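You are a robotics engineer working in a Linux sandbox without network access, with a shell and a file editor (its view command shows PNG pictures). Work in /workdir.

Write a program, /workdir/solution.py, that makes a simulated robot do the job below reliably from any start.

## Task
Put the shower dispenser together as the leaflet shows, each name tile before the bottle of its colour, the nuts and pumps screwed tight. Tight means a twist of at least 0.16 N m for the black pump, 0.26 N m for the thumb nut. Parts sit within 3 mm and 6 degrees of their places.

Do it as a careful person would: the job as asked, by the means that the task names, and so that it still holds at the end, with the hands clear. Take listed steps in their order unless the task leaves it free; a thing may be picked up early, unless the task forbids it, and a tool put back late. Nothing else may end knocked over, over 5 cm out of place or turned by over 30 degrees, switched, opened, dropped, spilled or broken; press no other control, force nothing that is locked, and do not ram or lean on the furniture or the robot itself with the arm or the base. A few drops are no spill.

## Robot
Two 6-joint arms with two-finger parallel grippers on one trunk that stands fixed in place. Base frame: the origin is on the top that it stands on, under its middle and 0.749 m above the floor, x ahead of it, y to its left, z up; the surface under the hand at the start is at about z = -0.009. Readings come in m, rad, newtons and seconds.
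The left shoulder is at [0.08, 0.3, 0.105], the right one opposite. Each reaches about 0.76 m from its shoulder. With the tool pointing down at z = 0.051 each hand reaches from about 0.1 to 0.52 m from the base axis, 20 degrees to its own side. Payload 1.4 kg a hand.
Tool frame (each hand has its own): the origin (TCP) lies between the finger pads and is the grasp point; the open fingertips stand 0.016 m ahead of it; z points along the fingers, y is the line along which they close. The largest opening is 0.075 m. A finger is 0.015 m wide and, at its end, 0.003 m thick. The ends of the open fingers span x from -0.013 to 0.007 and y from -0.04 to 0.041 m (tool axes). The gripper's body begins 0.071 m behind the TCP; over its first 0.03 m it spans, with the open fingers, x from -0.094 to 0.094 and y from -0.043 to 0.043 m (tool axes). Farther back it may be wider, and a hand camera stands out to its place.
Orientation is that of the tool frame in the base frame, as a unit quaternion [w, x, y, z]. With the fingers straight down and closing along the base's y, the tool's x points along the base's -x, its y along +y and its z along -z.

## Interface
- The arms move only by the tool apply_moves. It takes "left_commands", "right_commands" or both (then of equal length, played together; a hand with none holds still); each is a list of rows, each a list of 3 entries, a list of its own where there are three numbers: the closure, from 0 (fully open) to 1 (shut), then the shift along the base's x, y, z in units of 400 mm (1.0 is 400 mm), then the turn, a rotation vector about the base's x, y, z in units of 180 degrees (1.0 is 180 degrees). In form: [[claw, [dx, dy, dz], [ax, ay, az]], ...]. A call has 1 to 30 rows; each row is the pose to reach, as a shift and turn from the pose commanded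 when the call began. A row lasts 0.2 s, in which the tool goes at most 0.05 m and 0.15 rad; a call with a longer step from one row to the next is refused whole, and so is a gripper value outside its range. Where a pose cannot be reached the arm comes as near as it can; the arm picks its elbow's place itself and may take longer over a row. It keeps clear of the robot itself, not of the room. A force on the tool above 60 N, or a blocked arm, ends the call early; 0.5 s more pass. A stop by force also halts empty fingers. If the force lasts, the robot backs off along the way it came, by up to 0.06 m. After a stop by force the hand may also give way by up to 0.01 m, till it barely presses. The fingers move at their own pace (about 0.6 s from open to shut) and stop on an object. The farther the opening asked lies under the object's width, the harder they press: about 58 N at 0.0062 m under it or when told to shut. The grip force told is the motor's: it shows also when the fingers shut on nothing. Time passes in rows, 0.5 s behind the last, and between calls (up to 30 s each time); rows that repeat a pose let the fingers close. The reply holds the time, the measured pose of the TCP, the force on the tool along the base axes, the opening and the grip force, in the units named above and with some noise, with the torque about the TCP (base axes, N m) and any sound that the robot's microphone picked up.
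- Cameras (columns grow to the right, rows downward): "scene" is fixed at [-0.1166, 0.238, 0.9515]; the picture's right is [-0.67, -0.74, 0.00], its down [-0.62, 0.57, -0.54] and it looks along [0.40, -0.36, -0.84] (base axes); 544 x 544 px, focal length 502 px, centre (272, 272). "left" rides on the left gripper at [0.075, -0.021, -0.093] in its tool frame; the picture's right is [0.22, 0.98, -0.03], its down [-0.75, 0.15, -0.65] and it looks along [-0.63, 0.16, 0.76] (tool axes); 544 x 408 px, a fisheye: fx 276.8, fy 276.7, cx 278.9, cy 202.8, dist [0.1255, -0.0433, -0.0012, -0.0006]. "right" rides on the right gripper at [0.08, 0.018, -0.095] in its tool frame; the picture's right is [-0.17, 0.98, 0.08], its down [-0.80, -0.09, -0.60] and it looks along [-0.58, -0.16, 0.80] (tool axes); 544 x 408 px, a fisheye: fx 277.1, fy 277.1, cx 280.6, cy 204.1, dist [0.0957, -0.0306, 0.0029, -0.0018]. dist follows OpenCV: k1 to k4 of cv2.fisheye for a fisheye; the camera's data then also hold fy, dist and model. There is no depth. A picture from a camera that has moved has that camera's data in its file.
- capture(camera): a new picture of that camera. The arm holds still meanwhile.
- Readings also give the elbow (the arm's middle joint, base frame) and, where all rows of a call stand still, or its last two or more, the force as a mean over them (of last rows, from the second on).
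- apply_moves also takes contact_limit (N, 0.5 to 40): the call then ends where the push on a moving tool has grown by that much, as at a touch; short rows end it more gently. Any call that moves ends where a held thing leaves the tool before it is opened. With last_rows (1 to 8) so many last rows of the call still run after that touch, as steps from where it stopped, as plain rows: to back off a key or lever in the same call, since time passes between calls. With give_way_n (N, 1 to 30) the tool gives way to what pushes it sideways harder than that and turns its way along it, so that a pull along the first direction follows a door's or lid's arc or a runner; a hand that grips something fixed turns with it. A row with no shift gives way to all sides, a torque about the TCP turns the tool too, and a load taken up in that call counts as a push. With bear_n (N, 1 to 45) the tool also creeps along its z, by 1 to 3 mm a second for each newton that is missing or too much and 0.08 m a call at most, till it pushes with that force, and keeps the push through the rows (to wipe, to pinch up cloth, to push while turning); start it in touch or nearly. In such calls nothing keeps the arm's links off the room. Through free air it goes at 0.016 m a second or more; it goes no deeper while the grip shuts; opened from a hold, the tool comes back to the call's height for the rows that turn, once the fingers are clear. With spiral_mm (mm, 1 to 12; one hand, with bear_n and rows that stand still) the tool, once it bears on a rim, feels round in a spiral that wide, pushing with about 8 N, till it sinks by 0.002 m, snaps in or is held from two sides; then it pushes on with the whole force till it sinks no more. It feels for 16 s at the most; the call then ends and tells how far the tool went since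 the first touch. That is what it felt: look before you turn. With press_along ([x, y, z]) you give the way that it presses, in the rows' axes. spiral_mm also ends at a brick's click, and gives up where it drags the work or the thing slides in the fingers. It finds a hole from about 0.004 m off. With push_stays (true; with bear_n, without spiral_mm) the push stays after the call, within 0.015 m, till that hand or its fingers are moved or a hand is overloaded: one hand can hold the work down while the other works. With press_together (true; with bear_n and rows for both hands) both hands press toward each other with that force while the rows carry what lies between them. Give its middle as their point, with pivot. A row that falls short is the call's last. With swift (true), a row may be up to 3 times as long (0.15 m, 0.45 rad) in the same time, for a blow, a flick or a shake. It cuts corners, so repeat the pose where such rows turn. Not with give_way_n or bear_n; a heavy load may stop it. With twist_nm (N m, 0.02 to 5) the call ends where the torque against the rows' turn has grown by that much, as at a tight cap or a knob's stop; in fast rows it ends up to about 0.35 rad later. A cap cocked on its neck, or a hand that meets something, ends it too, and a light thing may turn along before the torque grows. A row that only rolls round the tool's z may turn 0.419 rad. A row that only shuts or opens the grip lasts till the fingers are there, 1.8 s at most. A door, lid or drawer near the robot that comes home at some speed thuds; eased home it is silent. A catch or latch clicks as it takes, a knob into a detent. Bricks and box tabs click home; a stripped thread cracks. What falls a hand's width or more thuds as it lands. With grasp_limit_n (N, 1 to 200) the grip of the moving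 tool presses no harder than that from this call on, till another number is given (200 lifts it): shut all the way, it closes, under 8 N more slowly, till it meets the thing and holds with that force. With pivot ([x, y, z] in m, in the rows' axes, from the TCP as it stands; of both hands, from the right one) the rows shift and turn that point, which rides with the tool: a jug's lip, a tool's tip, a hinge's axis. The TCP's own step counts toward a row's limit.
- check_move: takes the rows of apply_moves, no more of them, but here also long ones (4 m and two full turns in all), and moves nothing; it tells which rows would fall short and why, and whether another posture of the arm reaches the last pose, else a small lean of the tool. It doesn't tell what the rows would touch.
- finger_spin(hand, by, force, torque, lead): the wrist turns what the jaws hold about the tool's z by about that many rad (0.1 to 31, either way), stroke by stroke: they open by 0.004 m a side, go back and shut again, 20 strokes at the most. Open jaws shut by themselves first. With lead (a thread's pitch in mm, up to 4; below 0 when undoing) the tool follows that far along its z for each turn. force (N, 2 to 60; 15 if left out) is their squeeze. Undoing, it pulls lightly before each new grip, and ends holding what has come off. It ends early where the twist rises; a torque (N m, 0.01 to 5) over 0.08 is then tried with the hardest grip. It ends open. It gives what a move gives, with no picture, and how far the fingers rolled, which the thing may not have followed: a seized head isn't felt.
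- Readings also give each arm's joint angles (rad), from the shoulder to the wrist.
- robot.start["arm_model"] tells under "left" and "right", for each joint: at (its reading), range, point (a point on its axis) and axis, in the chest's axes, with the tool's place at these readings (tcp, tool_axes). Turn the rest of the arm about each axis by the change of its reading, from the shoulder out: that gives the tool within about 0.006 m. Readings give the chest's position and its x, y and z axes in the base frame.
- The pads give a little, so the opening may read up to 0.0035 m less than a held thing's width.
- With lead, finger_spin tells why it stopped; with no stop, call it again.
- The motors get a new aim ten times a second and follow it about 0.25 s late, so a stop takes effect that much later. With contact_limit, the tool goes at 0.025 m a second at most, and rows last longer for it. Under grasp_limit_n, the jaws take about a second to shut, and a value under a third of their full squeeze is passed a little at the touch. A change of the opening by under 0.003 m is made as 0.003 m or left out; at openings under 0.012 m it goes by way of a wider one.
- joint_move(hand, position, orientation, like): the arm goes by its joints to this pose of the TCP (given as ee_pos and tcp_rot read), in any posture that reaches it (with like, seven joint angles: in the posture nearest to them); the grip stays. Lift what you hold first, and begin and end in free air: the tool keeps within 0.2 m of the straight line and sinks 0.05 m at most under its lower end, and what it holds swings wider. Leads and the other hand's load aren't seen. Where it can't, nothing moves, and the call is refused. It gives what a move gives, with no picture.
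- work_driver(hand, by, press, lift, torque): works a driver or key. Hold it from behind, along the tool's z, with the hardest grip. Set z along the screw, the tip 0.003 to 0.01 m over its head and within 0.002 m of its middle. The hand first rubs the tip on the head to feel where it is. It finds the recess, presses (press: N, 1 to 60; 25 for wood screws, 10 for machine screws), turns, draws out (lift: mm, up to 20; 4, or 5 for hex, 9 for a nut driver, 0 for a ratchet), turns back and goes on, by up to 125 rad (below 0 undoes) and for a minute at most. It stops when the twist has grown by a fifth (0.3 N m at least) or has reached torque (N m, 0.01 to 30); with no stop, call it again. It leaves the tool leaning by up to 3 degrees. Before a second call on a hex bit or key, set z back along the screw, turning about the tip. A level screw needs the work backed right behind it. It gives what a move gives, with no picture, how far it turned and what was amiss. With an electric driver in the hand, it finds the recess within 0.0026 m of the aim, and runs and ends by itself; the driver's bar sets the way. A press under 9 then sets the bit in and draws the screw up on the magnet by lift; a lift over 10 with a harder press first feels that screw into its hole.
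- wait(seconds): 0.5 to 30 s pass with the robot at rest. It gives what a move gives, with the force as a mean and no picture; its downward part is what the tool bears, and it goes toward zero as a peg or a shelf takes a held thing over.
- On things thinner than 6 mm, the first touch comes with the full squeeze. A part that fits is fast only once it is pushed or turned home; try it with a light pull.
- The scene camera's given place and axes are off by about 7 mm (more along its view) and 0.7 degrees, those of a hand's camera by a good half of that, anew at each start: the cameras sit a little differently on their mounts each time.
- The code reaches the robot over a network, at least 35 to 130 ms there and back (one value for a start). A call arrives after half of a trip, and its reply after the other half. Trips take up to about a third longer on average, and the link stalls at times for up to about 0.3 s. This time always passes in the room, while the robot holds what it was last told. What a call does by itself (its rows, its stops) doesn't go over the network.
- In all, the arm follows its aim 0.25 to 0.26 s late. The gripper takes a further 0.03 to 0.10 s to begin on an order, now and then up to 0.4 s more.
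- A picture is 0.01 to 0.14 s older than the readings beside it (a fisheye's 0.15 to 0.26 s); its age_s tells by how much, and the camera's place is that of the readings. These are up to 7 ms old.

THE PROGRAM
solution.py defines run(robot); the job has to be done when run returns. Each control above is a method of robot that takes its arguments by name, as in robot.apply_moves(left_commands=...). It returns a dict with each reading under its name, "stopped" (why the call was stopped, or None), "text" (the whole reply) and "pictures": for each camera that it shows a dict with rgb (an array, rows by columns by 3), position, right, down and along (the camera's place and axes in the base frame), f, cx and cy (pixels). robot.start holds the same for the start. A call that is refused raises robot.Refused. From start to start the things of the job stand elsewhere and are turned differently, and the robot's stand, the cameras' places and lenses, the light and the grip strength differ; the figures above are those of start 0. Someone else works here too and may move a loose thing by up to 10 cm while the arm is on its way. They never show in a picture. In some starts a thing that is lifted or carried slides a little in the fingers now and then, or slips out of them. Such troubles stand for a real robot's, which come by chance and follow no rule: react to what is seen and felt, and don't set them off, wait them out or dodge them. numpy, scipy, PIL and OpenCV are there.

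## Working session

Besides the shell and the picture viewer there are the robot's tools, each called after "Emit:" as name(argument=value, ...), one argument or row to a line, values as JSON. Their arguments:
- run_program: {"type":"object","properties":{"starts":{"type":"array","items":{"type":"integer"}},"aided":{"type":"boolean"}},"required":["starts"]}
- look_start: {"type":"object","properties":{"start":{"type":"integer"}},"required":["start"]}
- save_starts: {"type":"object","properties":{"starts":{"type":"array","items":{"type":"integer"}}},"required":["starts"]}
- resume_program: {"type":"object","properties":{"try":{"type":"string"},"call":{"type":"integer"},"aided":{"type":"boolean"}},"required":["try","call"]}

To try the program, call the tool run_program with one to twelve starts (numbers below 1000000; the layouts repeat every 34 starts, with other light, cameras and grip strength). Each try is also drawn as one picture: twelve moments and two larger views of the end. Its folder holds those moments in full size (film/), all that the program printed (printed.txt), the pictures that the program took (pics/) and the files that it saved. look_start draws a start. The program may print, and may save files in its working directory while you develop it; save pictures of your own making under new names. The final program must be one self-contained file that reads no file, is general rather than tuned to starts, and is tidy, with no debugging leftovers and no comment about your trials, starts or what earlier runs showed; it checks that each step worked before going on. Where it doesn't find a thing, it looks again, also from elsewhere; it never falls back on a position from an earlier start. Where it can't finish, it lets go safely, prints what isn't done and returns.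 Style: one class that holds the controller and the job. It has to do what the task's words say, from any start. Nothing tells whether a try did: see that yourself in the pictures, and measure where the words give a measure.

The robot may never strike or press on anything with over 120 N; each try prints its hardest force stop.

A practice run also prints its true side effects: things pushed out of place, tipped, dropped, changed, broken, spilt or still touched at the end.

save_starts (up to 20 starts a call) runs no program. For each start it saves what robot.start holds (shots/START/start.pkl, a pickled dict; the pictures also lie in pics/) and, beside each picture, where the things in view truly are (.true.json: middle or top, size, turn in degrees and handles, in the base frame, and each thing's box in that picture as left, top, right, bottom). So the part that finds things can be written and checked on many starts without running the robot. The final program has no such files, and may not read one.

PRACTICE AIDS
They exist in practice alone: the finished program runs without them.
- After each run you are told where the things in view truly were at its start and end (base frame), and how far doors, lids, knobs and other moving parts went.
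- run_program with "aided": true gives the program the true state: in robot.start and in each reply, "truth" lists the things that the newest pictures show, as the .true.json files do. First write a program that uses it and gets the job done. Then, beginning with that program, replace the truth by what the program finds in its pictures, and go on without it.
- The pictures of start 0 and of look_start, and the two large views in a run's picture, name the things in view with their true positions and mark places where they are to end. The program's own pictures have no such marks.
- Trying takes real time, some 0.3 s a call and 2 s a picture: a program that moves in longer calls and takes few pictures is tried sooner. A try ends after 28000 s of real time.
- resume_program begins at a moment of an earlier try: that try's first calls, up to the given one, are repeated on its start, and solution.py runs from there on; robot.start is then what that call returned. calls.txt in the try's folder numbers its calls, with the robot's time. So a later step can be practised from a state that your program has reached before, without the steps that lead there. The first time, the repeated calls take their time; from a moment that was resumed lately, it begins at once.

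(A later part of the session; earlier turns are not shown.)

```bash
cd /workdir && ls && wc -l src/*.py
```

```text
build.py
data
dev
lay.py
lg.sh
m.py
pics
runs
shots
solution.py
src
start0
v
z.py
  116 src/00_geometry.py
  135 src/10_arm.py
  120 src/20_shapes.py
  103 src/25_parts.py
  150 src/30_vision.py
  133 src/35_calibration.py
  148 src/40_finding.py
   62 src/45_grips.py
  116 src/50_motion.py
   85 src/55_paths.py
  235 src/60_seeing.py
   85 src/65_planning.py
  228 src/70_handling.py
   86 src/80_job.py
 1802 total
```

```bash
cd /workdir && cat src/25_parts.py src/60_seeing.py
```

```text
# ---------------------------------------------------------------- the dispenser
# Nominal sizes; one common scale is measured on the stand. The stand's x runs from
# left to right, its y from the name tiles to the bottles. A part's origin is the
# middle of its underside (for a pump, of its collar's).

PITCH, ROW_Y, SLOT_Y, POST_X = 0.0751, 0.016, -0.0402, 0.1302
FLOOR_Z, PLATE_Z, POST_Z, STUD_Z = 0.008, 0.028, 0.114, 0.13
BODY_Z, NECK_Z, BAR_Z, NUT_Z, COLLAR_Z, TUBE_Z, TILE_Z = 0.1044, 0.132, 0.006, 0.015, 0.0185, -0.085, 0.034
TABLE_SIZE, LEAFLET_SIZE, LEAFLET_SLOPE = (1.3, 0.85), (0.42, 0.3), 60 * DEG
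PLACES = (-PITCH, 0, PITCH)
# The range of turns in which a thing's front faces the robot.
FACING = (-165 * DEG, -15 * DEG)
# Where step 2 shows the three bottles, in parts of the leaflet's half width and of its height.
LEAFLET_BOTTLES = np.array([(-0.32, 0.685, 0), (-0.228, 0.675, 0), (-0.135, 0.665, 0)])
# For each kind of thing: how many there are, and what share of its outline must be seen.
STOCK = {"stand": (1, 0.55), "pump holder": (1, 0.2), "tile holder": (1, 0.35), "bar": (1, 0.56),
         "bottle": (3, 0.42), "tile": (3, 0.35), "pump": (3, 0.38), "nut": (2, 0.33)}

# Where the parts come to rest in the stand, in the order of the leaflet.
SEATS = {"bottle": [(x, ROW_Y, FLOOR_Z) for x in PLACES], "bar": [(0, ROW_Y, POST_Z)],
         "nut": [(x, ROW_Y, 0.1266) for x in (-POST_X, POST_X)], "pump": [(x, ROW_Y, 0.13) for x in (0, -PITCH, PITCH)],
         "tile": [(x, SLOT_Y, 0.016) for x in PLACES]}
THREADS = {"nut": Record(turns=6.9, travel=0.0066, torque=0.26), "pump": Record(turns=1.7, travel=0.005, torque=0.16)}


def pieces_of(kind):
    if kind == "stand":
        pieces = [box((0, 0, PLATE_Z / 2), (0.3, 0.11, PLATE_Z), 0.009)]
        for x in PLACES:
            pieces += [recess((x, ROW_Y, PLATE_Z), 0.0497, 0.0497, 0.0085),
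                       recess((x, SLOT_Y, PLATE_Z), 0.0475, 0.0074, 0.008)]
        for x in (-POST_X, POST_X):
            pieces += [cylinder(x, ROW_Y, PLATE_Z, POST_Z, 0.007, 0.01, ends=()),
                       cylinder(x, ROW_Y, POST_Z, STUD_Z, 0.003, 0.005, ends=())]
        return pieces
    if kind == "bottle":
        return [box((0, 0, BODY_Z / 2), (0.0477, 0.0477, BODY_Z), 0.0062, 0.0035),
                cylinder(0, 0, BODY_Z, NECK_Z, 0.011, 0.003, ends=()), rim(NECK_Z * Z, 0.0077, count=36)]
    if kind == "bar":
        return ([box((0, 0, BAR_Z / 2), (0.2895, 0.0377, BAR_Z), 0.009)]
                + [rim((x, 0, BAR_Z), 0.013, contrast=ANY) for x in PLACES]
                + [rim((x, 0, BAR_Z), 0.004, count=8) for x in (-POST_X, POST_X)])
    if kind == "nut":
        return [cylinder(0, 0, 0.004, NUT_Z, 0.013, 0.004, YELLOW, count=32), rim(NUT_Z * Z, 0.0032, count=10),
                cylinder(0, 0, 0, 0.004, 0.008, 0.004, YELLOW, (-1,))]
    if kind == "pump":
        return [cylinder(0, 0, 0, COLLAR_Z, 0.0154, 0.004, DARK), cylinder(0, 0, 0.034, 0.045, 0.0103, 0.004, DARK),
                cylinder(0, 0, COLLAR_Z, 0.034, 0.0045, 0.014, ends=()),
                cylinder(0, 0, TUBE_Z, 0, 0.0022, 0.005, ANY, (-1,), 6),
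                box((0.019, 0, 0.0413), (0.022, 0.0057, 0.0057), 0.003, 0.0024, DARK)]
    if kind == "tile":
        return [box((0, 0, TILE_Z / 2), (0.046, 0.006, TILE_Z), 0.003)]
    if kind == "tile holder":
        return [box((0, 0, 0.008), (0.22, 0.05, 0.016), 0.008, contrast=YELLOW)]
    if kind == "pump holder":
        return [box(centre, size, 0.01, contrast=YELLOW) for centre, size in (
            ((0, 0, 0.004), (0.21, 0.08, 0.008)), ((0, 0, 0.095), (0.21, 0.05, 0.01)),
            ((-0.1, 0, 0.05), (0.01, 0.05, 0.1)), ((0.1, 0, 0.05), (0.01, 0.05, 0.1)))]
    if kind == "bar rest":
        return [box((x, 0, 0.006), (0.02, 0.05, 0.012), 1) for x in (-0.09, 0.09)]
    if kind == "table":
        return [(box((0, 0, -0.02), TABLE_SIZE + (0.04,), 1)[0], recess(0 * Z, *TABLE_SIZE, 0.02, ANY)[1])]
    if kind == "walls":
        return [box(centre, (2, 2, 2), 9) for centre in ((-1.8, 0, 0), (1.75, 0, 0), (0, 1.42, 0))]
    behind = box((0, LEAFLET_SIZE[1] / 2, -0.05), LEAFLET_SIZE + (0.1,), 1)[0]
    return [(behind, recess((0, LEAFLET_SIZE[1] / 2, 0), *LEAFLET_SIZE, 0.01, LIGHT)[1])]


def rests_of(kind, scale):
    """The ways in which a thing may lie on the table, the usual one first."""
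    return {
        "bottle": [shift(), shift(z=0.024 * scale) @ turn("y", 90 * DEG)],
        "bar": [shift(z=0.012 * scale), shift()],
        "nut": [shift(), shift(z=0.013 * scale) @ turn("y", 90 * DEG)],
        "pump": [shift(z=0.018 * scale) @ turn("y", -98 * DEG), shift(z=0.024 * scale) @ turn("y", -92 * DEG)],
        "tile": [shift(z=0.003 * scale) @ turn("x", 90 * DEG), shift()],
        "pump holder": [shift(), shift(z=0.105 * scale) @ turn("y", 90 * DEG)],
    }.get(kind, [shift()])


def make_thing(kind, pose, scale=1.0, pieces=None):
    """A thing in the room. Once it is fitted, seat is its pose in the stand's frame."""
    return Record(kind=kind, pose=pose, shape=make_shape(pieces or pieces_of(kind), scale), seat=None,
                  inspected=False, failures=[], turned=0.0, tight=kind not in THREADS)


def hand_of(arm):
    """The gripper, as a thing that hides others."""
    fingers = [box((x, sign * (arm.opening + thick) / 2, z), (0.012 - 2 * x, thick, size), 1) for sign in (1, -1)
               for x, z, thick, size in ((-0.006, 0.008, 0.006, 0.018), (-0.017, -0.014, 0.012, 0.028))]
    return make_thing("robot", arm.tool, pieces=fingers + [box((-0.04, 0, -0.13), (0.092, 0.08, 0.204), 1),
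                                                           box((0.05, 0, -0.115), (0.12, 0.07, 0.05), 1)])


def robot_fixtures(arms):
    """The scene camera's pole and the arms' feet."""
    ends = [cylinder(x, 0, bottom, top, radius, 1) for x, bottom, top, radius in (
        (0, 0, 0.065, 0.058), (0, 0, 0.12, 0.044), (-0.155, 0.52, 1, 0.07))]
    foot = [box((0, 0, -0.1), (0.08, 0.204, 0.03), 1), box((0, 0, -0.08), (0.07, 0.18, 0.064), 1),
            cylinder(0, 0, -0.1, 0.03, 0.06, 1)]
    return [make_thing("robot", shift(), pieces=ends),
            make_thing("robot", shift(z=0.105) @ turn("y", -0.346), pieces=[cylinder(0, 0, 0, 0.46, 0.027, 1)]),
            *(make_thing("robot", arm.base, pieces=foot) for arm in arms)]
    # ------------------------------------------------------------ seeing

    def look(self, arm):
        """A picture from the hand's camera, with the camera's true pose."""
        view = make_view(self.robot.capture(camera=arm.name)["pictures"][arm.name])
        view.arm, view.opening, view.reading, view.pose = arm, arm.opening, arm.reading, arm.tool @ arm.camera
        view.terms = error_terms(arm.reading, arm.heading)
        view.free, view.blockers = free_mask(view), [hand_of(self.other(arm))]
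        return view

    def viewpoint(self, arm, point, distance, dislike, blockers):
        """Cost and joint angles of a good place to see the point from; dislike rates the directions from it."""
        around, tilt, far, roll, up, aside = self.random.uniform(
            (-np.pi, 0.1, 0.85, -np.pi, -0.45, -0.4), (np.pi, 1.3, 1.6, np.pi, -0.15, 0.4), (2500, 6)).T
        cameras = (shift(*point) @ turn("z", around) @ turn("y", tilt + np.pi) @ shift(z=-far * distance)
                   @ turn("z", roll) @ turn("x", up) @ turn("y", aside))
        q = joint_angles(arm.base, cameras @ invert(arm.camera))
        cost = far + dislike(unit(cameras[:, :3, 3] - point)) + 0.1 * length(q - arm.q)
        for thing in blockers:
            cost += 2 * hidden_by(thing.shape, thing.pose, point, cameras[:, :3, 3], 0.003)
        fit = np.flatnonzero((self.room(arm, q) > 0) & (np.abs(q[:, 0]) < 1.7))
        fit = fit[self.clearances(arm, q[fit], self.things).min(1) > 0.03]
        return min(((cost[n], arm, q[n]) for n in fit), key=lambda option: option[0], default=(np.inf, arm, PARKED))

    def look_at(self, point, distance, count, excepted=None, arms=None):
        """Pictures of the point from different sides."""
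        views = []

        def dislike(ways):
            return (np.arccos(ways[:, 2]) - 0.5) ** 2 + sum(
                np.maximum(0.7 - length(ways - unit(view.pose[:3, 3] - point)), 0) for view in views)

        for _ in range(count):
            options = [self.viewpoint(arm, point, distance, dislike, self.besides(excepted))
                       for arm in arms or self.arms]
            _, arm, q = min(options, key=lambda option: option[0] + 0.4 * self.parked(option[1]))
            with contextlib.suppress(RuntimeError):
                self.travel(arm, q)
                views.append(self.look(arm))
        return views

    def survey(self, views):
        """Add pictures of the table from high up, from all postures that the walls allow and that are new."""
        for arm in self.arms:
            for q in (np.r_[swing, posture] for posture, swings in SURVEY for swing in swings):
                options = q + arm.trim[:6] - np.outer(np.arange(0, 0.6, 0.1), [arm.side, 0, 0, 0, 0, 0])
                for q in options[self.clearances(arm, options, self.things).min(1) > 0.025][:1]:
                    if all(view.arm is not arm or length(view.reading - q) > 0.3 for view in views):
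                        self.travel(arm, q)
                        if arm.opening > 0.016:
                            self.open_to(arm, 0.013)
                        views.append(self.look(arm))

    def refit(self, views, thing, reaches=(0.006, 0.004, 0.003)):
        """Correct the pose of a thing that lies loose, and say what share of its outline is there."""
        blockers = self.besides(thing)
        views = best_views(views, thing, blockers)
        spread = flat(reaches[0], 0.15)
        if len(views) > 1:
            spread = flat(reaches[0], 0.15, 0.003 if thing.kind in ("pump", "bar", "tile") else 0.001,
                          0.12 if thing.kind == "pump" else 0.005)
        fit = fit_outline(views, thing.shape, thing.pose, spread, reaches, blockers)
        if thing.kind in ("pump", "bottle") and len(views) > 1 and fit.share > 0.25:
            thing.pose = fit.pose
            fit = fit_outline(views, thing.shape, best_roll(views, thing, blockers), spread, reaches, blockers)
        thing.pose = fit.pose
        if thing.kind == "pump" and len(views) > 1:
            return min(fit.share, fit.marked_share)
        return max(fit.share, (fit.share + fit.marked_share) / 2 * (thing.kind == "bottle"))

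    def measure_stand(self, views, stand, reaches):
        """Correct the stand's pose and size, and say what share of its outline is there."""
        blockers = self.besides(stand)
        fit = fit_outline(best_views(views, stand, blockers, 12), stand.shape, stand.pose, flat(0.005, 0.05),
                          reaches, blockers, 0.05)
        stand.pose, stand.shape = fit.pose, make_shape([(stand.shape.solids, stand.shape.edges)], fit.factor)
        return fit.share

    def all_of(self, kind):
        return [thing for thing in self.things if thing.kind == kind]

    def missing(self, kind):
        return STOCK[kind][0] - len(self.all_of(kind))

    def adopt(self, views, kind, poses):
        """Add things of this kind near those of the poses that the views bear out."""
        guesses = [make_thing(kind, pose, self.scale) for pose in poses]
        shares = [self.refit(views, guess) for guess in guesses]
        for share, guess in sorted(zip(shares, guesses), key=lambda pair: -pair[0]):
            core = np.r_[corners_of(guess)[0].mean(0), 0][None, None]
            taken = any(clearance(core, thing)[0] < 0.008 * (thing.kind == kind) for thing in self.things)
            if share > STOCK[kind][1] and self.missing(kind) and not taken:
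                guess.redness = redness_of(best_views(views, guess, self.things), guess, self.things)
                self.things.append(guess)

    def search(self, views, kind, ways=1):
        """Look through the views for what is missing of this kind, lying in its usual way or in more ways."""
        if kind == "tile":
            self.adopt(views, kind, [holder.pose @ self.scaled(x, 0, 0.006)
                                     for holder in self.all_of("tile holder") for x in PLACES])
        if self.missing(kind):
            shape, area = make_thing(kind, None, self.scale).shape, bare_area(self.table, self.things)
            finders = [(likely_poses, 8 * self.missing(kind))] + [(poses_by_darkness, 8)] * (kind == "pump")
            self.adopt(views, kind, [pose for rest in rests_of(kind, self.scale)[:ways] for finder, count in finders
                                     for pose in finder(views, shape, rest, (0, 2 * np.pi), area, self.things, count)])

    def scaled(self, x, y, z):
        return shift(x * self.scale, y * self.scale, z * self.scale)

    def find_stand(self, views):
        """Find the stand, and round it the table and the room that the arms may use."""
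        self.things = robot_fixtures(self.arms)
        area = bare_area(None, self.things)
        guesses = [make_thing("stand", pose, scale) for scale in (0.95, 1.05) for pose in likely_poses(
            views, make_thing("stand", None, scale).shape, shift(), FACING, area, self.things, 2)]
        shares = [self.measure_stand(views, guess, (0.012, 0.006, 0.004, 0.003)) for guess in guesses]
        if max(shares) < STOCK["stand"][1]:
            raise RuntimeError("the stand is not to be seen")
        self.stand, self.table = guesses[np.argmax(shares)], make_thing("table", None)
        area = np.hypot(MAP_X[:, None] - self.stand.pose[0, 3], MAP_Y - self.stand.pose[1, 3]) < 0.1
        self.table.pose = likely_poses(views, self.table.shape, shift(), FACING, area, self.things, 1)[0]
        self.things += [self.stand, make_thing("walls", self.table.pose)]

    def recalibrate(self, views):
        calibrate(self.arms, views, (8, 3))
        self.read(self.reply)
        self.measure_stand(views, self.stand, (0.008, 0.004, 0.002, 0.002))
        self.scale = self.stand.shape.radius / make_thing("stand", None).shape.radius

    def take_stock(self):
        """Calibrate the arms, read the leaflet and find all things."""
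        sides = [box((0, side * 1.59, 0), (2, 2, 2), 9) for side in (1, -1)]
        self.things, views = robot_fixtures(self.arms) + [make_thing("walls", shift(), pieces=sides)], []
        for arm in self.arms:
            path = np.array([arm.q, arm.q, arm.q, PARKED])
            path[1:3, 1:4] = (0, 1.3, 1.45), PARKED[1:4]
            self.follow(arm, subdivide(path, 0.04))
        self.survey(views)
        calibrate(self.arms, views, (32, 10))
        self.read(self.reply)
        self.find_stand(views)
        self.survey(views)
        self.recalibrate(views)
        fit = fit_leaflet(views, self.table, self.things)
        leaflet = make_thing("leaflet", fit.pose, fit.factor)
        self.order = colour_order(best_views(views, leaflet, self.things), leaflet, self.things)
        self.things.append(leaflet)
        for kind in STOCK:
            self.search(views, kind, 1 + (kind == "pump holder"))
        self.things += [make_thing("bar rest", shift(*bar.pose[:2, 3]) @ turn("z", yaw_of(bar.pose)), self.scale)
                        for bar in self.all_of("bar")]
        for arm in self.arms[::-1]:
            for swing, reach in ((0.3, 0.3), (-0.2, 0.42), (-0.8, 0.42), (-0.9, 0.25)):
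                spot = arm.base @ turn("z", swing * arm.side) @ shift(reach, 0, -0.1)
                views += self.look_at(spot[:3, 3], 0.2, 2, arms=[arm])
        self.recalibrate(views)
        for thing in self.besides(self.stand):
            if thing.kind in STOCK:
                thing.shape = make_thing(thing.kind, None, self.scale).shape
                self.refit(views, thing, (0.008, 0.004, 0.003))
        for kind in STOCK:
            self.search(views, kind, 2)

    def loose(self, kind):
        return [thing for thing in self.all_of(kind) if thing.seat is None]

    def fitted(self, *kinds):
        return [thing for thing in self.things if thing.kind in kinds and thing.seat is not None]

    def inspect(self, kind, views):
        """Look closely at the loose parts of this kind whose poses are in doubt, and forget those that aren't there."""
        for part in self.loose(kind):
            if not part.inspected:
                close = self.look_at(centre_of(part), 0.14 + part.shape.radius, 3, part)
                self.refit(close, part, (0.008, 0.005))
                part.inspected = self.refit(close, part, (0.005, 0.003, 0.002)) > STOCK[kind][1]
                if not part.inspected:
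                    self.things = self.besides(part)
                    views += close

    def locate(self, kind):
        """Make sure where the parts of this kind are; seek missing ones nearby, then from above, then from low down."""
        views = []
        self.inspect(kind, views)
        for stage in range(not views, 5):
            if not self.missing(kind) or (stage and self.loose(kind) and kind in THREADS):
                return
            if stage:
                self.survey(views)
            spots = [centre_of(thing) for thing in self.all_of("pump holder") + [self.stand]] * (stage == 2)
            spots += list(self.random.uniform((0.05, -0.65, 0), (0.6, 0.65, 0), (8 * (stage > 2), 3)))
            for spot in spots:
                views += self.look_at(spot * [1, 1, 0] + 0.02 * Z, 0.27, 5 if stage == 2 else 2)
            self.search(views, kind, 2)
            self.inspect(kind, views)
        if self.missing(kind):
            raise RuntimeError("a %s is nowhere to be seen" % kind)

    def fit_stand(self, views, pose, reaches):
        """The fit of the stand, together with the bottles and the bar in it, near this pose."""
        parts = self.fitted("bottle", "bar")
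        shape = make_shape([moved(self.stand.shape, 0 * Z)] + [moved(part.shape, part.seat[:3, 3]) for part in parts])
        level = shift(*pose[:2, 3]) @ turn("z", yaw_of(pose))
        return fit_outline(views, shape, level, flat(reaches[0] / 3, 2 * reaches[0], 0.001, 0.002), reaches,
                           self.besides(self.stand, *parts))

    def see_stand(self, views, mark=None):
        """The stand's pose as the views show it; shifted across the view so that the mark, a part in it, fits best."""
        fit = self.fit_stand(views, self.stand.pose, (0.006, 0.003, 0.002, 0.001))
        if fit.count > 80 and fit.share < 0.2:
            raise RuntimeError("the stand is not where it was")
        seat, spread = shift(), flat(0.0007, 0.003, 0)
        if mark:
            way = unit(centre_of(mark) - views[0].pose[:3, 3])
            seat, spread = mark.seat, np.c_[[0.001 * unit(np.cross(Z, way)), 0.0003 * way[2] * way * [1, 1, 0]],
                                            np.zeros((2, 3))].T
        mark = mark or self.stand
        return fit_outline(views, mark.shape, fit.pose @ seat, spread, (0.002, 0.001),
                           self.besides(mark)).pose @ invert(seat)

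    def set_stand(self, pose):
        self.stand.pose = pose
        for part in self.fitted(*SEATS):
            part.pose = pose @ part.seat

    def relocate_stand(self):
        """Find the stand again, in case that it has been moved."""
        views, reaches = self.look_at(centre_of(self.stand), 0.3, 4, self.stand), (0.02, 0.012, 0.006, 0.003)
        fit = self.fit_stand(views, self.stand.pose, reaches)
        if fit.share < 0.45:
            self.survey(views)
            others = self.besides(self.stand, *self.fitted(*SEATS))
            poses = likely_poses(views, self.stand.shape, shift(), FACING, bare_area(self.table, others), others, 6)
            fit = max(fit, *(self.fit_stand(views, pose, reaches) for pose in poses), key=lambda fit: fit.share)
        self.set_stand(fit.pose)
```

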